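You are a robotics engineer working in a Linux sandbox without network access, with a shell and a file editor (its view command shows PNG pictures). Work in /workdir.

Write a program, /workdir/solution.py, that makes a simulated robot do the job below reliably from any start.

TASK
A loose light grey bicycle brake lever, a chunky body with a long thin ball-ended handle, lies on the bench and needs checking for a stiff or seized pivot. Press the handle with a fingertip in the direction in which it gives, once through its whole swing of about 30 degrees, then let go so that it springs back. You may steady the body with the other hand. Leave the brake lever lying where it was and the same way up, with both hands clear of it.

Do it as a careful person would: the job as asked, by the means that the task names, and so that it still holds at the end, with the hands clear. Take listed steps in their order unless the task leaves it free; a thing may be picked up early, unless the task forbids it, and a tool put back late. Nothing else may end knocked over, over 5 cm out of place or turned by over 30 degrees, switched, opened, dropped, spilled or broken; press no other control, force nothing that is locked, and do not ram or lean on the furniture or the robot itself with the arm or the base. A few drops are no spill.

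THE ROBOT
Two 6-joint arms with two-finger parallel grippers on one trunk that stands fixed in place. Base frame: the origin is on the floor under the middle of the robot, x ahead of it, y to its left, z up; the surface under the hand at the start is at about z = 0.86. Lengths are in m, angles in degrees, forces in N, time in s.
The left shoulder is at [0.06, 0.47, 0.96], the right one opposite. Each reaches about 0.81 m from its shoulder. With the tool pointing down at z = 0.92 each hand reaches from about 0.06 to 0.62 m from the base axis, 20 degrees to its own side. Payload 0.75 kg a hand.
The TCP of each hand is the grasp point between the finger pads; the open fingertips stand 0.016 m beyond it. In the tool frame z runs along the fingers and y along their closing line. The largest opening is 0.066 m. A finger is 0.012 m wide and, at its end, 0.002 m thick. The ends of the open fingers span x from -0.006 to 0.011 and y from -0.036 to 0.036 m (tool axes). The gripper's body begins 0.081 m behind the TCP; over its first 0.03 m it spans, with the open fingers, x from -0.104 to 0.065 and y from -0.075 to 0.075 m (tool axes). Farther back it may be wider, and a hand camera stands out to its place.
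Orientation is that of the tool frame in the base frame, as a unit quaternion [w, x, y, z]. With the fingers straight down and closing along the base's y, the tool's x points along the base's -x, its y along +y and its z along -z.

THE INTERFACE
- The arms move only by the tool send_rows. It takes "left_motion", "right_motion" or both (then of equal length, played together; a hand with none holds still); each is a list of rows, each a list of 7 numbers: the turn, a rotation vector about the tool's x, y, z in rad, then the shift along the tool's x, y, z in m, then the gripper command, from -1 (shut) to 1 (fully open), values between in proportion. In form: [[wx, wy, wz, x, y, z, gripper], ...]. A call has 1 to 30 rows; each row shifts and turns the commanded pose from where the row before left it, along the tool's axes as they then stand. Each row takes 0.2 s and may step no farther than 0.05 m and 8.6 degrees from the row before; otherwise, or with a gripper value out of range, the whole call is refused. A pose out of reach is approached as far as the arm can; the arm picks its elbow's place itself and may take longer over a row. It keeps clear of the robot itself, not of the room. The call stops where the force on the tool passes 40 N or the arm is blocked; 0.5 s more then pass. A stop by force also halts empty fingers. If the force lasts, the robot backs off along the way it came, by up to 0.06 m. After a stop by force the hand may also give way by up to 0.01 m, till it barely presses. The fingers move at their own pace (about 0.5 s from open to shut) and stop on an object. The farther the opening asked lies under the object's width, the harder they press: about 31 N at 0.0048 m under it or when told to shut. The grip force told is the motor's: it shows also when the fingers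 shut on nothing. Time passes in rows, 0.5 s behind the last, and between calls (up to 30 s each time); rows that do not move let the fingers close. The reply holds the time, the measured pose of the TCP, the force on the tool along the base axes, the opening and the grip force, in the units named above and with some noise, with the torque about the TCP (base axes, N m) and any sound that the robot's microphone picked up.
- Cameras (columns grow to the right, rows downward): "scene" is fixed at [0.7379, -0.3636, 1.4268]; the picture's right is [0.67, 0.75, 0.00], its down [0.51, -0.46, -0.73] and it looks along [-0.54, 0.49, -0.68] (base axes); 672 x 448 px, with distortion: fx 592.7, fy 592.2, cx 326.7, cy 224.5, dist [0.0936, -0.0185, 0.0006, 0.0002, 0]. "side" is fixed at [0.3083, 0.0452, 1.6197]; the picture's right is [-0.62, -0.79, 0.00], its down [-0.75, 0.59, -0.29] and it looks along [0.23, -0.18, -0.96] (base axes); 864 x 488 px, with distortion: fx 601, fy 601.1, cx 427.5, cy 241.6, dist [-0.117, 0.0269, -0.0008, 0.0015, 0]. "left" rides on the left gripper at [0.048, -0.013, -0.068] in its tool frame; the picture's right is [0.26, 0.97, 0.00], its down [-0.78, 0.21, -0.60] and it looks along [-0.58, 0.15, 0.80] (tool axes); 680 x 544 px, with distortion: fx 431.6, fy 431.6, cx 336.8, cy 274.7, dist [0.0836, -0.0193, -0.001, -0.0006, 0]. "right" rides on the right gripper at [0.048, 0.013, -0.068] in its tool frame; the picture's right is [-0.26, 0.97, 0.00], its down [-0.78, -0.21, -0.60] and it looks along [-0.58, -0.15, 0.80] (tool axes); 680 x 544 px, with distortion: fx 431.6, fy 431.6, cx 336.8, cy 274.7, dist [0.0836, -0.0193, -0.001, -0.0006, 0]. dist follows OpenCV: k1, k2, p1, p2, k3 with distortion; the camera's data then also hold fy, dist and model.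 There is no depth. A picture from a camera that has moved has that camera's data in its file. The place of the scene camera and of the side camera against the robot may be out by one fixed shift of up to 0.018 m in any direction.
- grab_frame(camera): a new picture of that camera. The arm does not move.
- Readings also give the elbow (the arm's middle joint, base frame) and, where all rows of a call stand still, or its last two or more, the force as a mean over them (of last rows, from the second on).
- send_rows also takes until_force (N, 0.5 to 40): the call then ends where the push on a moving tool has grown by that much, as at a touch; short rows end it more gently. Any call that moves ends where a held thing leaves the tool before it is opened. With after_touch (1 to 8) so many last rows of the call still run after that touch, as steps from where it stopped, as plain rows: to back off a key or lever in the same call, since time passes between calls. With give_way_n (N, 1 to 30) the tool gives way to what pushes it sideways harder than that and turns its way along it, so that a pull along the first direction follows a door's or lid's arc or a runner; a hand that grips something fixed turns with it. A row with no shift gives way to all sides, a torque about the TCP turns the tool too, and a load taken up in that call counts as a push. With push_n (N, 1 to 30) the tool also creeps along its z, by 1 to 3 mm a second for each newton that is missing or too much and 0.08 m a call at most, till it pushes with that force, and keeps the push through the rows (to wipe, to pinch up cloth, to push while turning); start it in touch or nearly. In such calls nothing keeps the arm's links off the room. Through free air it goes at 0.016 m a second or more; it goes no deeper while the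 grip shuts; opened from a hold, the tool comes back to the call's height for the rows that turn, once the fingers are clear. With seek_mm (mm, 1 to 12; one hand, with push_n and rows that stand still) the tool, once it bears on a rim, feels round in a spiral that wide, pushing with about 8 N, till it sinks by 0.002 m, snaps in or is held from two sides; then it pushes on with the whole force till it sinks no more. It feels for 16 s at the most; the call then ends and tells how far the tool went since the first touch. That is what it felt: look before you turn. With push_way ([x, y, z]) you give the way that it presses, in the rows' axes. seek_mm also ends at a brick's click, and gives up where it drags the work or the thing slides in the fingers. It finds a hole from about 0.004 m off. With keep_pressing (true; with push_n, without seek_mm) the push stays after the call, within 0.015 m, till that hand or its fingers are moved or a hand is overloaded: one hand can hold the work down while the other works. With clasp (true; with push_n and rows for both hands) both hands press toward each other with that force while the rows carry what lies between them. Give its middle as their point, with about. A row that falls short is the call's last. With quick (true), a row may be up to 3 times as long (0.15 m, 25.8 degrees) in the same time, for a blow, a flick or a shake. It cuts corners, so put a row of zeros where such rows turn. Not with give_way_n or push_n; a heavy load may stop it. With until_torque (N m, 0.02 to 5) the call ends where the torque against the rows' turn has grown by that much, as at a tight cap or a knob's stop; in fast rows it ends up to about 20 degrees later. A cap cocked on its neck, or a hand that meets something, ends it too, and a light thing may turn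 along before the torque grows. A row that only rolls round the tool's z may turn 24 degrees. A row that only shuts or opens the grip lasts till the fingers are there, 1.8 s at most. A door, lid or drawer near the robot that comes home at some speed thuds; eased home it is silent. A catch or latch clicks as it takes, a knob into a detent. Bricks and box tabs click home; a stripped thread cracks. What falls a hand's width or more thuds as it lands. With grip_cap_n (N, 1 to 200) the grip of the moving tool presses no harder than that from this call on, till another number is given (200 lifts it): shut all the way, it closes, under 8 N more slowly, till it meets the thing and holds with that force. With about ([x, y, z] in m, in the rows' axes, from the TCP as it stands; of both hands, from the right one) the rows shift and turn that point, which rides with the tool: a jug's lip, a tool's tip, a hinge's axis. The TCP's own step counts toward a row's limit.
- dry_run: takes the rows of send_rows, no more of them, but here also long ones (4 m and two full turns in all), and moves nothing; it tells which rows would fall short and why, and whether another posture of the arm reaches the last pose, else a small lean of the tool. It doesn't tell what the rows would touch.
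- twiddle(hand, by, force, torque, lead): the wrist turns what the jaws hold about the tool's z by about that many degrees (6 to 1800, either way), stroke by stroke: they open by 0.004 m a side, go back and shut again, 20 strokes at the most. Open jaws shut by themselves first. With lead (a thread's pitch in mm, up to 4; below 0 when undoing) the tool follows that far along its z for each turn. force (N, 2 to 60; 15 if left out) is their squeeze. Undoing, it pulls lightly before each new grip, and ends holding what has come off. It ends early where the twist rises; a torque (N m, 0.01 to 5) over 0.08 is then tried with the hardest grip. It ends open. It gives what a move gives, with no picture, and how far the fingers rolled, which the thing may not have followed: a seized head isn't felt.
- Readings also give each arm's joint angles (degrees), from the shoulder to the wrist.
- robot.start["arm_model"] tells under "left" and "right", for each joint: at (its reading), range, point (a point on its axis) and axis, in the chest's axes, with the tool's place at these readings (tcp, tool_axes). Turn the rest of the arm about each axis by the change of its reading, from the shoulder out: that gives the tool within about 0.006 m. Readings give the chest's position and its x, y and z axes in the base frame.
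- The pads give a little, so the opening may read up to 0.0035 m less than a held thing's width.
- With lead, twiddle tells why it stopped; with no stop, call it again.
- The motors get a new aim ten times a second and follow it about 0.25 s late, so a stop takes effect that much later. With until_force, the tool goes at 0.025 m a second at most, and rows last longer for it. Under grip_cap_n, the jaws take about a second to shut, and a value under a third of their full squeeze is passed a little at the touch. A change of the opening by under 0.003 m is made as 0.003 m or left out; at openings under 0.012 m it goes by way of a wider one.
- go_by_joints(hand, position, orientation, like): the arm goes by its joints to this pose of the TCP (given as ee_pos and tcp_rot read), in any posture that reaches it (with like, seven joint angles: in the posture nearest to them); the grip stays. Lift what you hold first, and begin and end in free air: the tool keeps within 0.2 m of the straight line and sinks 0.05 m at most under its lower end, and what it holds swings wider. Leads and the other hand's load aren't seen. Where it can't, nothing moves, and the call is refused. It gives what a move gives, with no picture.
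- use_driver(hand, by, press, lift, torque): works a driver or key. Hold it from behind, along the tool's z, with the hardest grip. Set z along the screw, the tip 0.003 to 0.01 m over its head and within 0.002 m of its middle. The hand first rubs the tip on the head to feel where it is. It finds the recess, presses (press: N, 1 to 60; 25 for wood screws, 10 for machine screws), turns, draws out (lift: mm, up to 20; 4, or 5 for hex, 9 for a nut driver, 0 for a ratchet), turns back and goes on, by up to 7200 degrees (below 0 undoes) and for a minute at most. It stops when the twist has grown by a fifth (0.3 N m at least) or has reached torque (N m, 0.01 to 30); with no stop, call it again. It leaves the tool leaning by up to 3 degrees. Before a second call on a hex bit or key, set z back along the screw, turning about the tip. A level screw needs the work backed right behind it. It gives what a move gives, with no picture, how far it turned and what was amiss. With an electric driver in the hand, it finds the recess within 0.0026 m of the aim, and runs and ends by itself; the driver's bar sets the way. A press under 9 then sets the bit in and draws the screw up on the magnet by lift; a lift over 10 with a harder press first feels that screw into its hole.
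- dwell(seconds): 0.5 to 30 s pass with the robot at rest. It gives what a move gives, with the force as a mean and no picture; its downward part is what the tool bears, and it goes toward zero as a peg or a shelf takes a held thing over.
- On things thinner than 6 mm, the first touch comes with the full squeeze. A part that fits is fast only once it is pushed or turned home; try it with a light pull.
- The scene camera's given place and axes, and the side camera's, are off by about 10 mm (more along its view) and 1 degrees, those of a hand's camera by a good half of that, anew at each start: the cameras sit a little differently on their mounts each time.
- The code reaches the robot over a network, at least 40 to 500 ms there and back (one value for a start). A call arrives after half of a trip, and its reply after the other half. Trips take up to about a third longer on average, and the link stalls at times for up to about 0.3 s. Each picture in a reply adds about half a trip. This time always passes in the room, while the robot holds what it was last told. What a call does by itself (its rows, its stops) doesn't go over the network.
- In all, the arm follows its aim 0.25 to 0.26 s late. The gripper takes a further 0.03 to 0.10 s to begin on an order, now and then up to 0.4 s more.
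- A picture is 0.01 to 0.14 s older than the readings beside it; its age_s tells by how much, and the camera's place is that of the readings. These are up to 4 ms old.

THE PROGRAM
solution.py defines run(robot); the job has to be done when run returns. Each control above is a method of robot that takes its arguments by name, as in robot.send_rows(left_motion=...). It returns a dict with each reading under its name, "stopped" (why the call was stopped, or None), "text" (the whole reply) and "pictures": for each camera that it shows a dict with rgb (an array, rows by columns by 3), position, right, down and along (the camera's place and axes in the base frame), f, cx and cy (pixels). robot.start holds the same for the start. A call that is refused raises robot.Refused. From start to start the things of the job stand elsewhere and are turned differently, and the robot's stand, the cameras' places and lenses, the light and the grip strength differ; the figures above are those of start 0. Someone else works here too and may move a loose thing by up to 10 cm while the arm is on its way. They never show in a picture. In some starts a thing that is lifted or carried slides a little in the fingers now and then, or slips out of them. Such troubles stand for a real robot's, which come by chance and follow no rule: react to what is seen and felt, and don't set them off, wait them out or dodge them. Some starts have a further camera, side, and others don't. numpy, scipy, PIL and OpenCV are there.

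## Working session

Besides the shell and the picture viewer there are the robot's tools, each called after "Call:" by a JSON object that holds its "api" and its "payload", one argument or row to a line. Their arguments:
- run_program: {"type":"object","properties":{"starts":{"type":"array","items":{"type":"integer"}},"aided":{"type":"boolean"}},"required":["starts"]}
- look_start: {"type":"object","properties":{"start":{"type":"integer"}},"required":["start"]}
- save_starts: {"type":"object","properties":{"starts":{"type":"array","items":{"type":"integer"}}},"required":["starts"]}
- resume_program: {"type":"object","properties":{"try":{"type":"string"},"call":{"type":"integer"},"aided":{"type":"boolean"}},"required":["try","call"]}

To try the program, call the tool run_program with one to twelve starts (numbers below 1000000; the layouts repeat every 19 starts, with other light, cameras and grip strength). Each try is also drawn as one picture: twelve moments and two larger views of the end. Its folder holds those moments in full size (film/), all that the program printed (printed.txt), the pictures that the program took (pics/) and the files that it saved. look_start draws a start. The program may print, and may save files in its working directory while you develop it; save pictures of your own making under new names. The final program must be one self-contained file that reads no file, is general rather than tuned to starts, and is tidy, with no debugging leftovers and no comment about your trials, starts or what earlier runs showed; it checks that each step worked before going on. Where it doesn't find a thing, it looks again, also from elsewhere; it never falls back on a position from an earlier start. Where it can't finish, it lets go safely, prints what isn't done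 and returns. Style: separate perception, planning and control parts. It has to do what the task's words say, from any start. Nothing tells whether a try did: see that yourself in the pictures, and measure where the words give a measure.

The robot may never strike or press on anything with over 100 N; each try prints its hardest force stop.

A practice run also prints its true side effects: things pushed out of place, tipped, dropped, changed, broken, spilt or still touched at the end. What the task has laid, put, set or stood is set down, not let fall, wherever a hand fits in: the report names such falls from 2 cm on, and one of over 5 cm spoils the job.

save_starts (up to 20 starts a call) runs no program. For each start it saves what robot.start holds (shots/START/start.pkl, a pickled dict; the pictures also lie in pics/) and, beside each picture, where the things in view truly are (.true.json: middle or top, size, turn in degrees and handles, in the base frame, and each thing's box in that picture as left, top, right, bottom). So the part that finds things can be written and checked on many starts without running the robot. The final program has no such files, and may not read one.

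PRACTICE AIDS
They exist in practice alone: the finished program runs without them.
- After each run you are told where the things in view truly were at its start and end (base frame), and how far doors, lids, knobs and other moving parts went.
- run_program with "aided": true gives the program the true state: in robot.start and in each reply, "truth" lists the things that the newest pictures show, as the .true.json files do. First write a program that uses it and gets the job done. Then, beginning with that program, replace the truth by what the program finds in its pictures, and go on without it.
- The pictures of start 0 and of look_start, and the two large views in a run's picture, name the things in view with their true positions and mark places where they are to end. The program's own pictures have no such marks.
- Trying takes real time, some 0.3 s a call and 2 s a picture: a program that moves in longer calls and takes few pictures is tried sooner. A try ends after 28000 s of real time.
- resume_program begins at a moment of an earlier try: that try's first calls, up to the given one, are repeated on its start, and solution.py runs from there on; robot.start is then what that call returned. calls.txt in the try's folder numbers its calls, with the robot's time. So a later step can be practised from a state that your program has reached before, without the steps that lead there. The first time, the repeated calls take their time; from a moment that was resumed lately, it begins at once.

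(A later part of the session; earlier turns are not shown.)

```bash
cd /workdir/work && cat p4_job.py dbg.py mk.sh st.sh lg.sh
```

```text
# ----------------------------------------------------------------------------
# The job
# ----------------------------------------------------------------------------

MOST_SLIDE_TOWARD_EDGE = 0.08
MOST_SLIP = 22.0
ONTO_BENCH = -0.002 * UP
CAGE_SQUEEZE = 0.002


class Stroke:
    """The right fingertip at the handle, while the left hand holds the body and watches the swing.

    The right hand's camera sees the handle alone, so its lever is one at rest that turns with the handle.
    """

    def __init__(self, left, right):
        self.left, self.right, self.goal = left, right, right.pose
        self.height = right.eye.reading_for(PRESS_POSE).p[2]
        left.look(UNDER_LOAD)

    @property
    def swing(self):
        return self.left.eye.lever.swing

    @property
    def slip(self):
        """How far the body has turned in the left hand."""
        return rotation_vector(self.left.on_lever.R @ STEADYING_GRIP.pose.R.T)[2]

    @property
    def gap(self):
        """The angle from the fingertip to the handle."""
        return wrapped(bearing(self.right.on_lever.p) - bearing(PRESS_POSE.p))

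    def advance(self, angle, strain):
        """Carry the fingertip round the pivot by that angle and look; tells whether the arm went unstopped."""
        right = self.right
        start = Pose(right.on_lever.p, finger_at(-self.gap).R)
        arc = [right.eye.reading_for(swung(start, share * angle))
               for share in shares(abs(angle) / (1.5 if angle > 0 else 4))]
        path = [pose.shifted((self.height - pose.p[2]) * UP) for pose in arc]
        unstopped, self.goal = right.follow(path, strain), path[-1]
        turn = max(-self.gap, -1.4 * self.swing)
        right.look(ON_THE_MOVE, replace(right.eye.lever, yaw=right.eye.lever.yaw - turn))
        self.left.look(UNDER_LOAD, replace(self.left.eye.lever, swing=np.clip(self.swing + turn / 1.4, 0, SWING)))
        return unstopped

    def press(self):
        """Press till the handle is at its stop."""
        stalls = 0
        for _ in range(20):
            swing, slip = self.swing, self.slip
            angle = np.clip(1.3 * (SWING - swing) + 0.5, 2, 8) + max(self.gap, 0)
            unstopped = self.advance(angle, self.right.strain + 0.8 * self.right.shortfall(self.goal))
            stalled = self.swing - swing < 0.5 and self.slip - slip < 1
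            if self.swing > SWING - 0.4 or (stalled and self.swing > SWING - 2.5):
                return
            if self.slip > MOST_SLIP:
                raise Trouble(f"the body turned in the left hand at {swing:.0f} degrees")
            if self.gap < -6:
                raise Trouble(f"the fingertip came off the handle at {swing:.0f} degrees")
            stalls = stalls + 1 if stalled else 0
            if stalls > 2 or (stalled and not unstopped):
                break
        raise Trouble(f"the handle gave only {self.swing:.0f} degrees; its pivot seems stiff or seized")

    def let_go(self):
        """Draw the fingertip back till the handle no longer follows it."""
        for _ in range(8):
            if not -6 < self.gap < 3:
                break
            self.advance(-np.clip(self.swing + 6, 6, 12), self.right.strain / 2)


class Job:
    def __init__(self, robot):
        self.link = Link(robot)
        self.left = Hand(self.link, "left", (BODY_PIECES, HANDLE_PIECES))
        self.right = Hand(self.link, "right", (HANDLE_PIECES,))
        self.first_seen = self.home = self.work = self.grip = None
        self.moved = False
        self.near_lever = set()

    def overview(self):
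        """The lever as a fixed camera sees it, or None."""
        for camera in ("scene", "side"):
            if camera in self.link.robot.start["pictures"]:
                lever = locate_lever(self.link.picture(camera), WORK_AREA, WORK_EXTENT)
                if lever:
                    return lever
        return None

    def likely_spots(self):
        if self.left.eye.lever:
            yield self.left.eye.lever.place
        for _ in range(2):
            lever = self.overview()
            if lever:
                self.first_seen = self.first_seen or lever
                yield lever.place
            self.left.travel(REST["left"])
        yield from SEARCH_SPOTS

    def find(self):
        """Look for the lever with the left hand's camera, from wherever it may show."""
        for spot in self.likely_spots():
            self.left.travel(view_pose(self.left.arm, spot))
            if self.left.search(spot):
                self.first_seen = self.first_seen or self.left.eye.lever
                return self.left.eye.lever
        raise Trouble("the brake lever was not found")

    def back_off(self, hand):
        """Draw a hand back from the lever along its fingers."""
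        if hand is self.left and self.grip:
            hand.set_fingers(self.grip.opening)
            self.grip = None
        if hand in self.near_lever and hand.back_out():
            self.near_lever.remove(hand)

    def take(self, grip):
        """Close the left hand on the body."""
        left = self.left
        left.set_fingers(grip.opening, rows=1)
        left.move(standoff(left.arm, left.eye.reading_for(grip.pose)), step=0.015)
        left.look(AT_REST)
        self.near_lever.add(left)
        left.close_in(grip.pose, grip.leeway)
        if not self.moved and not (self.home and self.home.is_near(left.eye.lever, 0.03, 180)):
            self.home = left.eye.lever
        self.grip = grip
        left.set_fingers(0, rows=7)
        left.look(AT_REST)
        if not self.holds():
            raise Trouble("the left hand did not get a good hold of the body")

    def holds(self):
        return (abs(self.left.opening - self.grip.width) < 0.006
                and np.linalg.norm(self.left.on_lever.p - self.grip.pose.p) < 0.012)

    def hold(self, choose):
        """Hold the body by the grip that choose gives for the lever as it lies, looking again if need be."""
        for tries_left in (3, 2, 1, 0):
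            try:
                grip = choose(self.left.eye.lever)
                if self.grip is not grip or not self.holds():
                    self.back_off(self.left)
                    self.take(grip)
                return
            except Trouble:
                self.back_off(self.left)
                if not tries_left:
                    raise
                self.find()

    def slide(self, goal, distance, angle):
        """Slide the held lever over the bench."""
        left = self.left
        self.moved = True
        for _ in range(3):
            held, start = left.on_lever, left.eye.lever
            path = sliding_path(start, replace(goal, place=np.append(goal.place[:2], self.home.place[2]) + ONTO_BENCH))
            left.follow([left.eye.reading_for(held, lever) for lever in path])
            carried = left.eye.levelled(left.pose) @ held.inverse()
            if left.look(AT_REST, Lever(carried.p, bearing(carried.R[:, 0]))).is_near(goal, distance, angle):
                return True
        return False

    def steady_body(self):
        """Bring the lever to where both hands can work, and hold it down there."""
        def first_grip(lever):
            least_x = self.first_seen.place[0] - MOST_SLIDE_TOWARD_EDGE
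            self.work = choose_work_place(self.left.arm, self.right.arm, lever, least_x)
            return choose_grip(self.left.arm, (lever, self.work))

        self.right.travel(REST["right"])
        self.find()
        self.hold(first_grip)
        if not self.slide(self.work, 0.01, 3):
            raise Trouble("the lever could not be slid within reach of both hands")
        self.hold(lambda lever: STEADYING_GRIP)
        self.left.set_fingers(self.left.opening - CAGE_SQUEEZE, rows=3)
        self.left.look(AT_REST)

    def set_fingertip(self):
        """Put the right hand's far fingertip behind the handle."""
        right, pose = self.right, finger_at(CLEAR_OF_HANDLE)
        right.set_fingers(PRESS_OPENING, rows=1)
        for tries_left in (2, 1, 0):
            right.eye.lever, right.eye.skew = self.left.eye.lever, np.zeros(3)
            try:
                right.travel(standoff(right.arm, right.eye.reading_for(pose), 0.07 - 0.015 * tries_left))
                right.look(FIRST_LOOK)
                self.near_lever.add(right)
                return right.close_in(pose, PRESS_LEEWAY)
            except Trouble:
                self.back_off(right)
                if not tries_left:
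                    raise

    def press_handle(self):
        self.set_fingertip()
        stroke = Stroke(self.left, self.right)
        try:
            stroke.press()
            print(f"The handle gave {stroke.swing:.0f} degrees.")
        finally:
            with suppress(Trouble):
                stroke.let_go()
            self.back_off(self.right)
        if self.left.look(UNDER_LOAD).swing > 2.5:
            raise Trouble(f"the handle sprang back only to {stroke.swing:.0f} degrees; its pivot seems stiff")
        print("The handle sprang back.")

    def put_back(self):
        if not self.home:
            return
        left = self.left
        self.withdraw(self.right)
        for _ in range(3):
            self.hold(lambda lever: choose_grip(left.arm, (lever, self.home)))
            self.slide(self.home, 0.004, 2)
            self.back_off(left)
            if left.look(AT_REST).is_near(self.home, 0.012, 5):
                return
        raise Trouble("the lever does not lie quite where it was")

    def withdraw(self, hand):
        self.back_off(hand)
        if np.linalg.norm(hand.pose.p - REST[hand.name].p) > 0.04:
            hand.travel(REST[hand.name])


def run(robot):
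    job = Job(robot)

    def attempt(what, step, *arguments):
        try:
            step(*arguments)
        except (Trouble, robot.Refused) as trouble:
            print(f"Not done: {what}: {trouble}")
            return False
        return True

    if attempt("checking the handle", job.steady_body):
        attempt("checking the handle", job.press_handle)
    attempt("putting the lever back", job.put_back)
    for hand in (job.right, job.left):
        attempt(f"taking the {hand.name} hand clear", job.withdraw, hand)


# ---------------- debug ----------------
import pickle as _pk, sys as _sys
np.set_printoptions(precision=1, suppress=True, linewidth=220)
_LOG=[]; _N=[0]; _TR=[None]; _OUT=[]
def _p(*a):
    _OUT.append(' '.join(str(x) for x in a)); open('log.txt','w').write('\n'.join(_OUT)+'\n')
def _tr(r):
    T={t['name']:t for t in r.get('truth',[])}
    if not T: return ''
    return (T.get('brake lever arm',{}).get('now'),*[T.get('brake lever',{}).get(k) for k in('centre','yaw','tilt')])
_STD=('time_s','left_','right_','chest','stops so far')
def _extra(r): return [l for l in r['text'].split('\n') if l and not l.startswith(_STD) and 'joints allow' not in l and not l.startswith('truth')]
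def _who(k=2):
    f=_sys._getframe(k); n=[]
    while f and f.f_code.co_name!='attempt': n.append(f.f_code.co_name); f=f.f_back
    return '<'.join(x for x in n if not x.startswith('_'))[:34]
_follow=Hand.follow
def _f(s,path,strain=NO_STRAIN,learn=False):
    q0=s.angles; ok=_follow(s,path,strain,learn); r=s.link.reply; G=path[-1]
    o='left' if s.name=='right' else 'right'
    _LOG.append(dict(n=s.name,q0=q0,q=s.angles,play=s.play(),strain=s.strain,J=s.arm.forward(s.angles)[1],F=r[s.name+'_wrist_force'],M=r[s.name+'_moment'],ok=ok,who=_who(),wd=s.arm.stretch(s.pose))); _pk.dump(_LOG,open('log.pkl','wb'))
    _p(f"t{r['time_s']:.0f} {s.name[0]} {_who()} err {(s.pose.p-G.p)*1e3} {np.linalg.norm(rotation_vector(s.pose.R@G.R.T)):.1f} play {s.play()} wd {s.arm.stretch(s.pose):.3f} F {np.round(r[s.name+'_wrist_force'])} w {s.opening*1e3:.1f}",(f"oF {np.round(r[o+'_wrist_force'])} {r[o+'_moment']} {r[o+'_width']}" if 'advance' in _who() else ''),r['stopped'] or '',_extra(r) or '')
    return ok
Hand.follow=_f
_sf=Hand.set_fingers
def _g(s,opening,rows=5):
    _sf(s,opening,rows); r=s.link.reply
    if rows>1: _p(f"   fingers {s.name[0]} {s.opening*1e3:.1f} {r[s.name+'_finger_force']}",r['stopped'] or '',_extra(r) or '')
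Hand.set_fingers=_g
def _pic(s,camera):
    r=s.robot.grab_frame(camera=camera); _TR[0]=_tr(r); return r['pictures'][camera]
Link.picture=_pic
_vo=Eye.view_of
def _v(s,picture,opening):
    v,c=_vo(s,picture,opening); s._last=(picture,v,c); return v,c
Eye.view_of=_v
_acc=Eye.accept
def _a(s,sightings):
    ok=_acc(s,sightings); picture,v,(tool,mount)=s._last
    g=best_of(sightings,s.parts,0.45) or max(sightings,key=lambda x:x.score,default=None)
    name='l' if len(s.parts)==2 else 'r'
    im=np.ascontiguousarray(picture['rgb'][...,::-1])
    if g:
        cam=Pose(tool.p,rotation(g.skew)@tool.R)
        _p(f"     look{_N[0]} {name} {'' if ok else 'FAILED'} x{len(sightings)} {g.lever.place*1e3} yaw {g.lever.yaw:.1f} sw {g.lever.swing:.1f} skew {g.skew[:2]} q {g.fit.share(BODY_PIECES):.2f} {g.fit.share(HANDLE_PIECES):.2f} n{g.fit.matched.sum():.0f} mq {s.mount_quality:.2f} tip {(g.lever.pose.inverse()@cam).apply(FINGERTIP)*1e3} c {bearing((g.lever.pose.inverse()@cam).R[:,1]):.1f} T {_TR[0]}")
        for p in Outline(v,[((cam@mount).inverse()@g.lever.pose).apply(q) for q in lever_pieces(g.lever.swing)]).pixels: cv2.circle(im,tuple(int(a) for a in np.round(p*16)),12,(0,255,0) if ok else (0,0,255),-1,16,4)
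    cv2.putText(im,f'{_N[0]} {name} {_who()}',(5,25),0,.7,(0,255,255),2); cv2.imwrite(f'ov{_N[0]:02d}.jpg',im); _N[0]+=1
    return ok
Eye.accept=_a
_ov=Job.overview
def _o(s):
    l=_ov(s); _p('overview',l and (l.place*1e3,round(l.yaw,1)),_TR[0]); return l
Job.overview=_o
_cw=choose_work_place
def choose_work_place(a,b,lever,x):
    w=_cw(a,b,lever,x); _p('work',(w.place-lever.place)*1e3,w.yaw-lever.yaw); return w
_ti=Trouble.__init__
def _t(s,*a): _p('TROUBLE',*a); print('trouble:',*a); _ti(s,*a)
Trouble.__init__=_t
_adv=Stroke.advance
def _w(s,angle,strain):
    ok=_adv(s,angle,strain); _p(f'        by {angle:.1f} gap {s.gap:.1f} swing {s.swing:.1f} slip {s.slip:.1f} spot {(s.right.on_lever.inverse().apply(PRESS_SPOT))*1e3} strain {s.right.strain}'); return ok
Stroke.advance=_w
#!/bin/bash
cd /workdir/work
cat p0_head.py p1_perc.py p2_plan.py p3_ctrl.py p4_job.py > lib.py
if [ "$1" = final ]; then cp lib.py ../solution.py; else cat lib.py dbg.py > ../solution.py; fi
python3 -c "import ast;ast.parse(open('/workdir/solution.py').read())" && python3 -m pyflakes lib.py 2>/dev/null; wc -l lib.py
#!/bin/bash
# stroke summary of a run
python3 - "$@" <<'PY'
import sys,glob,re
for a in sys.argv[1:]:
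  for d in sorted(glob.glob(f'/workdir/runs/{a}*')):
    print(d.split('/')[-1]); L=open(d+'/log.txt').read().split('\n'); mv=r=l=None
    sq=lambda s:re.sub(r'\s+',' ',s).replace('[ ','[').replace(' ]',']')
    g=lambda p,s:(re.search(p,s) or [0,''])[1]
    for i,x in enumerate(L):
        if 'advance' in x and x[0]=='t': mv=x
        elif ' look' in x:
            if re.search(r'look\d+ r',x): r=x
            else: l=x
            if 'FAILED' in x: print(sq(x)[:110])
        elif x.strip().startswith('by '):
            print(sq(x.split('strain')[0]),'| T',g(r'T \(([-\d.]+)',l),'tilt',g(r'(\d+)\)$',l),'ry',g(r'yaw ([-\d.]+)',r),'ly',g(r'yaw ([-\d.]+)',l),'err',sq(g(r'err (\[.*?\])',mv)),'F',sq(g(r' F (\[.*?\])',mv)),'Mz',g(r'([-\d.]+)\] 0\.0',mv),'w',g(r'\] (0\.0\d*)',mv),'thud'*('thud' in mv),'STOP'*('stopped' in mv))
        elif 'TROUBLE' in x or 'fingers l' in x and float(x.split()[3])>3 or 'work' in x[:5] or 'stopped' in x: print(sq(x)[:60],g(r'(stopped.{70})',x))
PY
#!/bin/bash
# compact log: lg.sh run [from] [to]
f=$(ls -d /workdir/runs/$1* | head -1)/log.txt
sed -e 's/play \[[^]]*\] //' -e 's/skew \[[^]]*\] //' -e 's/ mq [0-9.]*//' -e 's/  */ /g' -e 's/\[ /[/g' $f | cut -c1-190 | sed -n "${2:-1},${3:-999}p"
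```

```bash
cd /workdir/work && chmod +x st.sh && ./st.sh 018; ls /workdir/runs | tail -5
```

```text
018_start16
work [-70. 80. 0.] -30.0 
 fingers l 36.9 23.5  
 fingers l 56.7 23.1  
 fingers l 57.0 10.5  
 by 14.4 gap 0.4 swing 3.7 slip -1.2 spot [9.1 16.5 -7.6]  | T 1.9 tilt 2 ry -37.0 ly -31.2 err [0.4 -1.3 0.4] F [23. 18. -3.] Mz -0.45 w 0.057  
 by 8.4 gap 0.4 swing 9.2 slip -0.9 spot [9.1 16.9 -7.7]  | T 7.8 tilt 2 ry -45.3 ly -32.1 err [1.9 -1. 1.4] F [22. 17. -4.] Mz -0.65 w 0.057  
 by 8.4 gap 0.3 swing 13.4 slip -0.3 spot [8.2 16.3 -7.6]  | T 13.1 tilt 3 ry -51.5 ly -33.5 err [2.9 -0.4 2.8] F [21. 18. -5.] Mz -0.82 w 0.0573  
 by 8.3 gap 0.1 swing 17.2 slip 0.7 spot [8.4 16.8 -7.2]  | T 17.9 tilt 4 ry -57.9 ly -35.1 err [2.5 -1.8 2.8] F [18. 13. -4.] Mz -1.0 w 0.0577  
 by 8.1 gap -0.2 swing 21.7 slip 1.1 spot [7.8 16.7 -6.8]  | T 22.5 tilt 5 ry -63.5 ly -36.4 err [3. -1.8 2.6] F [22. 16. -4.] Mz -1.19 w 0.0583  
 by 8.0 gap -0.3 swing 26.3 slip 2.1 spot [7.8 17.1 -6.5]  | T 27.0 tilt 5 ry -69.6 ly -38.2 err [1.5 -2.6 2.1] F [18. 10. -4.] Mz -1.36 w 0.0589  
 by 5.3 gap -0.4 swing 28.4 slip 2.0 spot [7.5 17.1 -6.5]  | T 28.9 tilt 6 ry -71.6 ly -38.7 err [4.6 -2.7 1.1] F [2. -14. 5.] Mz -1.45 w 0.0586 thud 
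 by 2.5 gap -0.6 swing 29.7 slip 2.1 spot [7. 17.6 -6.5]  | T 30.0 tilt 6 ry -72.4 ly -39.2 err [0.9 -1.7 0.6] F [21. 14. -3.] Mz -1.65 w 0.0586  
 by -12.0 gap -0.5 swing 16.5 slip 1.8 spot [7.2 17.1 -6.3]  | T 17.2 tilt 6 ry -58.8 ly -38.5 err [0.6 0.4 1.1] F [-3. -10. 4.] Mz -1.31 w 0.0586  
 by -12.0 gap -0.1 swing 7.6 slip 1.9 spot [7.5 16.5 -6.3]  | T 7.0 tilt 5 ry -46.9 ly -36.8 err [0.5 -0.5 1.6] F [-8. -11. 2.] Mz -0.86 w 0.0586  
 by -12.0 gap 0.1 swing 1.0 slip 1.7 spot [8.5 16.8 -4.7]  | T -0.0 tilt 4 ry -38.9 ly -34.5 err [-0.9 0.4 2.3] F [-15. -11. 0.] Mz -0.4 w 0.0583  
 by -7.0 gap 0.1 swing 1.5 slip 0.7 spot [7.7 16.9 -5.6]  | T -0.0 tilt 4 ry -36.4 ly -31.6 err [-1.8 1. 0.4] F [-18. -13. 0.] Mz -0.1 w 0.0577  
 by -7.5 gap 1.4 swing 1.8 slip -1.8 spot [7.6 13.7 -6.9]  | T -0.0 tilt 3 ry -33.3 ly -28.6 err [-2.7 0.2 -0.8] F [-20. -17. -1.] Mz -0.05 w 0.0564  
 by -7.8 gap 8.0 swing 1.6 slip -1.9 spot [13.5 1. -11.7]  | T -0.0 tilt 3 ry -31.7 ly -28.5 err [-1.3 0.1 -0.] F [-23. -17. -1.] Mz 0.03 w 0.0564  
 fingers l 36.9 24.4  
018_start2
work [-40. 0. 0.] -30.0 
 fingers l 55.9 26.9  
 fingers l 57.0 26.9  
 fingers l 57.0 8.6  
 by 16.2 gap -0.1 swing 2.1 slip -1.4 spot [7.3 16.1 -6.]  | T 0.8 tilt 5 ry -39.7 ly -29.0 err [2.5 -2.9 0.9] F [19. 12. -3.] Mz -0.4 w 0.0566  
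 by 8.0 gap -1.2 swing 5.6 slip -0.2 spot [4.2 16.3 -3.4]  | T 4.5 tilt 8 ry -45.4 ly -30.7 err [1.5 -0.9 1.3] F [19. 11. -3.] Mz -0.52 w 0.057  
 by 8.0 gap -2.5 swing 7.9 slip 0.7 spot [1.9 16.8 -0.2]  | T 6.7 tilt 10 ry -49.7 ly -32.2 err [2.4 -1.3 0.8] F [20. 12. -3.] Mz -0.68 w 0.0573  
 by 8.0 gap -3.0 swing 11.6 slip 1.7 spot [1.2 16.7 1.6]  | T 9.6 tilt 10 ry -53.6 ly -34.2 err [1.8 -2.3 0.3] F [20. 12. -4.] Mz -0.79 w 0.0581  
 by 8.0 gap -3.0 swing 14.7 slip 1.9 spot [0.7 16.6 1.6]  | T 14.0 tilt 8 ry -59.0 ly -35.0 err [3.8 -3.2 0.8] F [20. 11. -4.] Mz -0.99 w 0.0585  
 by 8.0 gap -3.3 swing 18.6 slip 2.5 spot [-0.4 16.7 1.8]  | T 18.4 tilt 8 ry -64.3 ly -36.4 err [0.4 -3. -0.3] F [20. 11. -5.] Mz -1.18 w 0.0588  
 by 8.0 gap -3.5 swing 21.7 slip 3.9 spot [-1.4 16.6 2.5]  | T 22.3 tilt 6 ry -68.9 ly -38.3 err [1. -3.3 -0.3] F [22. 11. -6.] Mz -1.31 w 0.0599  
 by 8.0 gap -3.6 swing 25.4 slip 4.3 spot [-1.7 16.9 1.8]  | T 25.4 tilt 3 ry -72.3 ly -39.2 err [4. -2.3 3.7] F [12. -6. -8.] Mz -1.39 w 0.0603  
 by 6.5 gap -3.3 swing 28.2 slip 4.6 spot [-1.4 16.5 1.5]  | T 28.6 tilt 5 ry -77.0 ly -40.1 err [4.2 -1.8 -0.6] F [8. -14. 2.] Mz -1.56 w 0.0603 thud 
 by 2.8 gap -3.3 swing 29.6 slip 4.7 spot [-0.9 16.7 1.7]  | T 30.0 tilt 5 ry -78.9 ly -40.3 err [1.2 -1.7 -0.3] F [10. -14. 1.] Mz -1.64 w 0.0603  
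 by 2.0 gap -3.3 swing 29.6 slip 4.7 spot [-0.7 16.7 1.7]  | T 30.0 tilt 5 ry -79.6 ly -40.9 err [1.7 -1.6 -0.2] F [12. -11. 2.] Mz -1.72 w 0.0603  
 by -12.0 gap -3.1 swing 19.6 slip 4.8 spot [-1.9 15.6 2.3]  | T 20.1 tilt 6 ry -69.2 ly -40.3 err [0.4 1.9 2.4] F [10. 4. 5.] Mz -1.45 w 0.0603  
 by -12.0 gap -3.5 swing 11.2 slip 4.7 spot [-3. 15.6 3.4]  | T 11.0 tilt 7 ry -58.3 ly -38.6 err [1.2 0.6 4.7] F [-2. -5. 1.] Mz -1.03 w 0.0603  
 by -12.0 gap -2.8 swing 4.8 slip 4.2 spot [-2. 15.2 2.1]  | T 4.0 tilt 10 ry -48.8 ly -36.6 err [0.6 2.2 5.4] F [-7. -5. 2.] Mz -0.61 w 0.0603  
 by -10.8 gap -1.7 swing 0.8 slip 3.8 spot [0.4 14.8 -0.1]  | T -0.0 tilt 11 ry -43.2 ly -34.3 err [-1.2 2. 5.7] F [-11. -6. 3.] Mz -0.32 w 0.0599  
 by -6.8 gap -1.6 swing 0.5 slip 1.0 spot [2.6 15.3 0.6]  | T -0.0 tilt 11 ry -40.8 ly -31.0 err [-1.6 0.3 3.1] F [-12. -7. 2.] Mz -0.16 w 0.0577  
 by -6.5 gap -1.8 swing 0.6 slip -1.7 spot [2.3 15.1 2.1]  | T -0.0 tilt 12 ry -37.8 ly -27.5 err [-2. -0.5 2.5] F [-15. -8. 0.] Mz -0.04 w 0.0562  
 by -6.6 gap -0.6 swing 0.5 slip -4.3 spot [2.8 12.8 0.2]  | T -0.0 tilt 12 ry -35.1 ly -24.6 err [-2. 0.1 1.5] F [4. 2. 3.] Mz 0.01 w 0.054  STOP
 by -6.5 gap 4.2 swing 0.7 slip -4.3 spot [4.8 1. 0.8]  | T -0.0 tilt 12 ry -33.0 ly -24.5 err [-1.9 -1.6 5.2] F [-17. -10. -0.] Mz -0.01 w 0.054  
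 fingers l 56.2 26.9  
015_start1
016_start2
017_start2
018_start16
018_start2
```

```bash
cd /workdir/work && ./lg.sh 018 | cut -c1-170
```

```text
t5 r travel<steady_body err [-1. -0.9 4.3] 0.9 wd 0.370 F [13. 7. 4.] w 66.0 
overview (array([529.5, -9.4, 860. ]), np.float64(-1.4)) (-0.0, [0.53, 0.0, 0.882], -90.0, 0)
t15 l travel<find<steady_body err [1.6 -0.2 0.6] 0.3 wd 0.555 F [-13. 17. -3.] w 66.0 
 look0 l x4 [527.1 -30. 862.3] yaw -0.2 sw 0.0 q 0.96 0.89 n343 tip [-15.7 39.9 122.4] c -107.3 T (-0.0, [0.53, 0.0, 0.882], -90.0, 0)
work [-70. 80. 0.] -30.0
t20 l move<take<hold<steady_body err [-1.4 0.5 -1.7] 0.4 wd 0.554 F [2. -2. 4.] w 60.1 
 look1 l x1 [528.5 -31.9 863.2] yaw -0.8 sw 0.0 q 0.92 1.00 n199 tip [-54.7 26.2 68.7] c -98.5 T (-0.0, [0.53, 0.0, 0.882], -90.0, 0)
t23 l move<steer<close_in<take<hold<stea err [-0.6 0.5 -3.5] 0.3 wd 0.552 F [1. -6. 5.] w 60.1 
 look2 l x1 [527.4 -31.9 864.1] yaw -0.1 sw 0.0 q 0.89 1.00 n189 tip [-48.7 22.9 27.1] c -99.5 T (-0.0, [0.53, 0.0, 0.882], -90.0, 0)
t25 l move<steer<close_in<take<hold<stea err [1.8 1. 2.8] 0.2 wd 0.562 F [-14. 20. -1.] w 60.1 
 look3 l x1 [527.8 -31.6 863.1] yaw 0.1 sw 0.0 q 0.90 1.00 n255 tip [-32.1 20. 12.6] c -99.2 T (-0.0, [0.53, 0.0, 0.882], -90.0, 0)
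 fingers l 36.9 23.5 
 look4 l x1 [527.6 -31.3 860.7] yaw 0.3 sw 0.0 q 0.99 1.00 n219 tip [-31.6 20.5 14.6] c -99.2 T (-0.0, [0.53, 0.0, 0.882], -90.0, 0)
t34 l slide<steady_body err [-1.5 -1.4 1. ] 0.4 wd 0.424 F [11. -14. -6.] w 36.9 
 look5 l x1 [455.3 48.8 862.1] yaw -30.4 sw -0.0 q 0.91 1.00 n201 tip [-31.3 20.3 14.5] c -98.7 T (-0.0, [0.47, 0.078, 0.883], -120.0, 1)
 fingers l 59.8 0.0 
t39 l back_out<back_off<hold<steady_body err [-0.7 -0. 5.5] 0.4 wd 0.427 F [1. 0. -9.] w 59.8 
t44 l move<take<hold<steady_body err [-1.2 -1.5 -0.4] 0.5 wd 0.550 F [-16. 14. -6.] w 66.0 
 look6 l x1 [461.2 53.7 859.2] yaw -30.3 sw 0.0 q 0.91 0.95 n434 tip [1.2 23.4 82.6] c -35.1 T (-0.0, [0.47, 0.079, 0.882], -121.0, 0)
t47 l move<steer<close_in<take<hold<stea err [-0.6 -1.3 0. ] 0.3 wd 0.548 F [-1. 0. 4.] w 66.0 
 look7 l x1 [460.8 53.9 859.5] yaw -30.1 sw 0.0 q 0.81 0.75 n350 tip [5.5 31.1 38.3] c -35.0 T (-0.0, [0.47, 0.079, 0.882], -121.0, 0)
t49 l move<steer<close_in<take<hold<stea err [1.1 1.6 -0.1] 0.3 wd 0.544 F [3. -2. 6.] w 66.0 
 look8 l x1 [460.8 53.6 859.6] yaw -30.8 sw 0.0 q 0.84 0.93 n423 tip [10. 31.7 12.5] c -34.5 T (-0.0, [0.47, 0.079, 0.882], -121.0, 0)
t51 l move<steer<close_in<take<hold<stea err [-1.5 -0.7 -0.6] 0.2 wd 0.546 F [-16. 14. -2.] w 66.0 
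 look9 l x1 [461.1 53.6 859.6] yaw -30.6 sw 0.0 q 0.83 0.97 n445 tip [9.6 28. 12.4] c -35.3 T (-0.0, [0.47, 0.079, 0.882], -121.0, 0)
t53 l move<steer<close_in<take<hold<stea err [0.5 -0.4 -0.1] 0.2 wd 0.546 F [-13. 10. -1.] w 66.0 
 look10 l x1 [460.7 53.7 859.7] yaw -30.7 sw 0.0 q 0.81 0.94 n421 tip [11.3 29.4 12.6] c -34.8 T (-0.0, [0.47, 0.079, 0.882], -121.0, 0)
 fingers l 56.7 23.1 
 look11 l x1 [463.6 51.8 859.8] yaw -28.3 sw 0.0 q 0.80 0.89 n377 tip [9.2 29.3 12.4] c -37.2 T (-0.0, [0.472, 0.077, 0.882], -119.0, 0)
 fingers l 57.0 10.5 
 look12 l x1 [463.7 51.7 859.9] yaw -28.2 sw 0.0 q 0.81 0.88 n381 tip [9.2 29.2 12.4] c -37.3 T (-0.0, [0.472, 0.077, 0.882], -118.0, 0)
t64 r travel<set_fingertip<press_handle err [0.8 0.3 -0.4] 0.3 wd 0.554 F [-22. -14. -4.] w 45.9 
 look13 r x9 [458.9 56.6 851.2] yaw -26.3 sw 0.0 q 0.00 0.85 n146 tip [108.9 -85.3 94.5] c 79.8 T (-0.0, [0.473, 0.077, 0.882], -118.0, 0)
t67 r move<steer<close_in<set_fingertip< err [2.1 0.6 -0.6] 0.3 wd 0.561 F [-20. -15. -1.] w 45.9 
 look14 r x1 [458.5 59.8 853.3] yaw -26.9 sw 0.0 q 0.00 0.73 n165 tip [113.6 -66.2 43.9] c 81.5 T (-0.0, [0.473, 0.077, 0.882], -118.0, 0)
t69 r move<steer<close_in<set_fingertip< err [3. 0.6 -5.7] 0.4 wd 0.562 F [27. 18. -1.] w 45.9 
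 look15 r x1 [460.2 61. 854.3] yaw -27.9 sw 0.0 q 0.00 0.74 n178 tip [111.8 -64.5 39.8] c 81.6 T (-0.0, [0.473, 0.077, 0.882], -118.0, 0)
t71 r move<steer<close_in<set_fingertip< err [0.9 0.7 1.9] 0.5 wd 0.565 F [-22. -17. 1.] w 45.9 
 look16 r x1 [461.6 61.4 854.6] yaw -28.4 sw 0.0 q 0.00 0.78 n255 tip [105.8 -51.6 24.1] c 82.2 T (-0.0, [0.473, 0.077, 0.882], -118.0, 0)
 look17 l x1 [464.5 51.6 859.9] yaw -27.9 sw 1.7 q 0.81 0.95 n389 tip [9.2 29.1 12.2] c -37.6 T (-0.0, [0.473, 0.077, 0.882], -118.0, 0)
t76 r advance<press<press_handle err [0.4 -1.3 0.4] 0.3 wd 0.522 F [23. 18. -3.] w 46.8 oF [-1. -2. 3.] [-0.05, 0.14, -0.45] 0.057 
 look18 r x1 [461.2 63.5 855.9] yaw -37.0 sw 0.0 q 0.00 0.82 n196 tip [102.2 -64.4 21.6] c 74.5 T (1.9, [0.47, 0.074, 0.883], -122.0, 2)
 look19 l x1 [460.3 48.5 860.8] yaw -31.2 sw 3.7 q 0.81 0.98 n399 tip [9.2 28.1 11.6] c -36.0 T (1.9, [0.47, 0.074, 0.883], -122.0, 2)
 by 14.4 gap 0.4 swing 3.7 slip -1.2 spot [9.1 16.5 -7.6] strain [0. 0. -0. -0. 0. 0.]
t79 r advance<press<press_handle err [1.9 -1. 1.4] 0.3 wd 0.502 F [22. 17. -4.] w 46.8 oF [-2. -1. 4.] [-0.04, -0.04, -0.65] 0.057 
 look20 r x1 [462.9 63. 857.1] yaw -45.3 sw 0.0 q 0.00 0.82 n197 tip [103.2 -64.8 21.8] c 75.4 T (7.9, [0.468, 0.072, 0.883], -123.0, 2)
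 look21 l x1 [458.3 47.2 861.1] yaw -32.1 sw 9.2 q 0.82 0.99 n401 tip [9.1 27.9 11.5] c -35.7 T (7.8, [0.468, 0.072, 0.883], -123.0, 2)
 by 8.4 gap 0.4 swing 9.2 slip -0.9 spot [9.1 16.9 -7.7] strain [0. 0.1 -0.2 0.3 0.1 -0.2]
t83 r advance<press<press_handle err [2.9 -0.4 2.8] 0.9 wd 0.488 F [21. 18. -5.] w 47.1 oF [-1. -4. 5.] [0.13, 0.08, -0.82] 0.0573 
 look22 r x1 [461.1 61.3 857.7] yaw -51.5 sw 0.0 q 0.00 0.87 n214 tip [103.1 -64.7 22. ] c 73.6 T (13.2, [0.466, 0.071, 0.883], -124.0, 3)
 look23 l x1 [455.9 45.9 861.5] yaw -33.5 sw 13.4 q 0.82 0.95 n397 tip [9.2 28.1 11.3] c -34.8 T (13.1, [0.466, 0.071, 0.884], -124.0, 3)
 by 8.4 gap 0.3 swing 13.4 slip -0.3 spot [8.2 16.3 -7.6] strain [0.3 0.2 -0.1 -0.1 0.2 0.4]
t86 r advance<press<press_handle err [2.5 -1.8 2.8] 0.3 wd 0.477 F [18. 13. -4.] w 47.7 oF [3. -8. 7.] [0.25, 0.14, -1.0] 0.0577 
 look24 r x1 [459.8 60.2 857.6] yaw -57.9 sw 0.0 q 0.00 0.83 n201 tip [103.4 -65.5 22.1] c 74.3 T (18.1, [0.465, 0.07, 0.884], -125.0, 4)
 look25 l x1 [453.6 44.8 861.9] yaw -35.1 sw 17.2 q 0.76 0.96 n379 tip [9.4 28.2 11.2] c -33.6 T (17.9, [0.465, 0.07, 0.884], -125.0, 4)
 by 8.3 gap 0.1 swing 17.2 slip 0.7 spot [8.4 16.8 -7.2] strain [0.4 0.3 -0.1 0.4 0.6 -0.1]
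t90 r advance<press<press_handle err [3. -1.8 2.6] 0.2 wd 0.469 F [22. 16. -4.] w 47.7 oF [2. -8. 6.] [0.25, 0.13, -1.19] 0.0583 
 look26 r x1 [457.9 58.7 856.8] yaw -63.5 sw 0.0 q 0.00 0.77 n189 tip [102.9 -65.8 22.5] c 73.5 T (22.6, [0.463, 0.068, 0.884], -127.0, 5)
 look27 l x1 [451.4 43.9 862.2] yaw -36.4 sw 21.7 q 0.77 0.91 n380 tip [9.6 28.3 11.1] c -33.1 T (22.5, [0.463, 0.068, 0.884], -127.0, 5)
 by 8.1 gap -0.2 swing 21.7 slip 1.1 spot [7.8 16.7 -6.8] strain [0.6 0.5 -0. 0.4 0.4 0.2]
t94 r advance<press<press_handle err [1.5 -2.6 2.1] 0.5 wd 0.462 F [18. 10. -4.] w 48.0 oF [1. -8. 8.] [0.37, 0.34, -1.36] 0.0589 
 look28 r x1 [455.4 57.5 856.3] yaw -69.6 sw 0.0 q 0.00 0.78 n190 tip [103.1 -66. 22.3] c 74.0 T (27.0, [0.461, 0.067, 0.884], -128.0, 5)
 look29 l x1 [448.4 42.9 862.5] yaw -38.2 sw 26.3 q 0.76 0.78 n363 tip [9.9 28.6 11.2] c -32.0 T (27.0, [0.46, 0.067, 0.884], -128.0, 5)
 by 8.0 gap -0.3 swing 26.3 slip 2.1 spot [7.8 17.1 -6.5] strain [0.9 0.7 0.1 0.4 0.3 0.5]
t97 r advance<press<press_handle err [4.6 -2.7 1.1] 0.7 wd 0.459 F [2. -14. 5.] w 48.4 oF [-2. -8. 8.] [0.54, 0.28, -1.45] 0.0586 ['heard: thud']
 look30 r x1 [453. 56.4 855.3] yaw -71.6 sw 0.0 q 0.00 0.80 n198 tip [102.8 -65.4 22.5] c 72.0 T (28.9, [0.459, 0.066, 0.885], -129.0, 6)
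 look31 l x1 [446.5 41.8 862.7] yaw -38.7 sw 28.4 q 0.77 0.79 n368 tip [10. 28.5 11.1] c -31.9 T (28.9, [0.459, 0.066, 0.885], -129.0, 6)
 by 5.3 gap -0.4 swing 28.4 slip 2.0 spot [7.5 17.1 -6.5] strain [1.1 1. -0.2 0.7 0.4 0.6]
t100 r advance<press<press_handle err [0.9 -1.7 0.6] 0.4 wd 0.455 F [21. 14. -3.] w 48.4 oF [-3. -6. 6.] [0.2, 0.12, -1.65] 0.0586 
 look32 r x1 [450.7 55.7 854.8] yaw -72.4 sw 0.0 q 0.00 0.82 n201 tip [102.3 -66.1 22.7] c 73.8 T (30.0, [0.458, 0.066, 0.885], -129.0, 6)
 look33 l x1 [445.8 41.7 862.6] yaw -39.2 sw 29.7 q 0.77 0.77 n366 tip [10. 28.4 11.1] c -31.9 T (30.0, [0.458, 0.066, 0.885], -129.0, 6)
 by 2.5 gap -0.6 swing 29.7 slip 2.1 spot [7. 17.6 -6.5] strain [1.5 1. -0.1 0.8 0.5 0.5]
t102 r advance<let_go<press_handle err [0.6 0.4 1.1] 0.7 wd 0.455 F [-3. -10. 4.] w 47.7 oF [-3. -5. 7.] [-0.01, -0.04, -1.31] 0.0586 
 look34 r x1 [447.2 56.1 855.2] yaw -58.8 sw 0.0 q 0.00 0.91 n224 tip [101.5 -64.9 22.9] c 72.8 T (17.1, [0.458, 0.066, 0.885], -129.0, 6)
 look35 l x1 [445.7 41.6 862.7] yaw -38.5 sw 16.5 q 0.77 0.96 n376 tip [10.1 28.5 11. ] c -31.9 T (17.2, [0.458, 0.066, 0.885], -129.0, 6)
 by -12.0 gap -0.5 swing 16.5 slip 1.8 spot [7.2 17.1 -6.3] strain [0.8 0.5 -0.1 0.4 0.3 0.3]
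t105 r advance<let_go<press_handle err [0.5 -0.5 1.6] 0.4 wd 0.475 F [-8. -11. 2.] w 47.1 oF [-4. -5. 5.] [0.23, 0.21, -0.86] 0.0586 
 look36 r x1 [447. 55.9 855.6] yaw -46.9 sw 0.0 q 0.00 0.91 n223 tip [101.6 -64.9 23.1] c 74.6 T (7.0, [0.458, 0.066, 0.884], -127.0, 5)
 look37 l x1 [446.5 41.8 862.2] yaw -36.8 sw 7.6 q 0.76 0.95 n372 tip [10.2 28.5 11. ] c -32.0 T (7.0, [0.458, 0.066, 0.884], -127.0, 5)
 by -12.0 gap -0.1 swing 7.6 slip 1.9 spot [7.5 16.5 -6.3] strain [0.4 0.3 -0. 0.2 0.1 0.1]
t108 r advance<let_go<press_handle err [-0.9 0.4 2.3] 0.3 wd 0.507 F [-15. -11. 0.] w 46.5 oF [-3. -2. 4.] [0.26, 0.38, -0.4] 0.0583 
 look38 r x1 [453.6 61. 855.4] yaw -38.9 sw 0.0 q 0.00 0.82 n194 tip [102.5 -66.1 23.9] c 78.6 T (-0.0, [0.463, 0.071, 0.884], -125.0, 4)
 look39 l x1 [452.3 45.9 861.8] yaw -34.5 sw 1.0 q 0.77 0.91 n369 tip [10.3 28.6 11. ] c -32.4 T (-0.0, [0.463, 0.071, 0.884], -125.0, 4)
 by -12.0 gap 0.1 swing 1.0 slip 1.7 spot [8.5 16.8 -4.7] strain [0.2 0.1 -0. 0.1 0.1 0.1]
t112 r advance<let_go<press_handle err [-1.8 1. 0.4] 0.4 wd 0.526 F [-18. -13. 0.] w 46.2 oF [-6. 3. 2.] [0.06, 0.17, -0.1] 0.0577 
 look40 r x1 [461.6 65.4 853.9] yaw -36.4 sw 0.0 q 0.00 0.83 n202 tip [102.6 -65.8 23.2] c 80.3 T (-0.0, [0.468, 0.075, 0.884], -122.0, 4)
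 look41 l x1 [458.4 50.1 861.6] yaw -31.6 sw 1.5 q 0.77 0.93 n377 tip [10.2 28.5 10.9] c -33.8 T (-0.0, [0.468, 0.075, 0.884], -122.0, 4)
 by -7.0 gap 0.1 swing 1.5 slip 0.7 spot [7.7 16.9 -5.6] strain [0.1 0.1 -0. 0.1 0. 0. ]
t114 r advance<let_go<press_handle err [-2.7 0.2 -0.8] 0.4 wd 0.544 F [-20. -17. -1.] w 45.9 oF [-4. 4. 2.] [0.03, 0.15, -0.05] 0.0564 
 look42 r x1 [466. 67.2 852.1] yaw -33.3 sw 0.0 q 0.00 0.76 n207 tip [102.4 -63. 24. ] c 80.3 T (-0.0, [0.472, 0.077, 0.884], -119.0, 4)
 look43 l x1 [463.4 51.7 861.3] yaw -28.6 sw 1.8 q 0.81 0.94 n389 tip [9.5 27.7 11.1] c -36.6 T (-0.0, [0.472, 0.077, 0.884], -119.0, 3)
 by -7.5 gap 1.4 swing 1.8 slip -1.8 spot [7.6 13.7 -6.9] strain [0. 0. -0. 0. 0. 0.]
t117 r advance<let_go<press_handle err [-1.3 0.1 -0. ] 0.3 wd 0.565 F [-23. -17. -1.] w 45.9 oF [-8. 5. 0.] [-0.17, -0.16, 0.03] 0.0564 
 look44 r x1 [464.4 66. 852.3] yaw -31.7 sw 0.0 q 0.00 0.68 n219 tip [108.3 -49.6 24.8] c 82.9 T (-0.0, [0.472, 0.077, 0.883], -119.0, 3)
 look45 l x1 [463.6 51.8 861.2] yaw -28.5 sw 1.6 q 0.80 0.94 n385 tip [9.6 27.7 11. ] c -36.8 T (-0.0, [0.472, 0.078, 0.883], -119.0, 3)
 by -7.8 gap 8.0 swing 1.6 slip -1.9 spot [13.5 1. -11.7] strain [0. 0. -0. 0. 0. 0.]
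t121 r back_out<back_off<press_handle err [-1.3 -1.2 -1.8] 0.6 wd 0.552 F [22. 17. 0.] w 45.9 
 look46 l x1 [463.8 51.9 861. ] yaw -28.6 sw 1.7 q 0.82 0.89 n391 tip [9.6 27.8 11.1] c -36.8 T (-0.0, [0.472, 0.078, 0.883], -119.0, 3)
t125 r travel<withdraw<put_back err [-2. -2.2 3.6] 1.4 wd 0.367 F [13. 5. 6.] w 45.9 
 fingers l 66.0 0.1 
t130 l back_out<back_off<hold<put_back err [0.3 -0.9 2.1] 0.5 wd 0.553 F [-1. 1. -8.] w 66.0 
t135 l move<take<hold<put_back err [-0.4 0.9 5.4] 0.6 wd 0.438 F [10. -12. -2.] w 60.1 
 look47 l x1 [458.9 45.6 863.6] yaw -29.3 sw 1.7 q 0.89 1.00 n214 tip [-49. 28. 74.9] c -98.3 T (-0.0, [0.472, 0.079, 0.882], -119.0, 0)
t138 l move<steer<close_in<take<hold<put_ err [-1.6 0.6 0.9] 0.2 wd 0.420 F [1. -2. 7.] w 60.1 
 look48 l x1 [458.1 47.5 864.4] yaw -29.3 sw 1.7 q 0.96 1.00 n201 tip [-48.9 20.2 31.7] c -99.1 T (-0.0, [0.472, 0.079, 0.882], -119.0, 0)
t140 l move<steer<close_in<take<hold<put_ err [0.6 0.6 -0. ] 0.3 wd 0.427 F [-7. 6. 4.] w 60.1 
 look49 l x1 [458.4 48.9 863.4] yaw -29.2 sw 1.7 q 0.90 1.00 n257 tip [-32.8 19.4 9.5] c -99.0 T (-0.0, [0.472, 0.079, 0.882], -119.0, 0)
 fingers l 36.9 24.4 
 look50 l x1 [458.9 48.8 861.4] yaw -28.7 sw 1.7 q 0.98 1.00 n218 tip [-32.3 20.5 11.3] c -99.4 T (-0.0, [0.473, 0.079, 0.882], -119.0, 0)
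t149 l slide<put_back err [1. 1.9 -1.1] 0.4 wd 0.565 F [-13. 21. 2.] w 36.9 
 look51 l x1 [529. -29.8 860.7] yaw 0.7 sw 0.0 q 0.91 1.00 n205 tip [-32.4 20.5 10.9] c -99.6 T (-0.0, [0.531, 0.002, 0.882], -90.0, 0)
 fingers l 59.8 0.0 
t155 l back_out<back_off<put_back err [2.2 -0.5 3.5] 0.6 wd 0.555 F [13. -20. -1.] w 59.8 
 look52 l x1 [528.8 -31.8 861.6] yaw 0.1 sw 0.0 q 0.92 1.00 n190 tip [-56.5 33.9 73.8] c -99.1 T (-0.0, [0.531, 0.002, 0.882], -90.0, 0)
t159 l travel<withdraw err [-0.6 1.2 10.3] 2.0 wd 0.371 F [6. -11. 3.] w 59.8 
```

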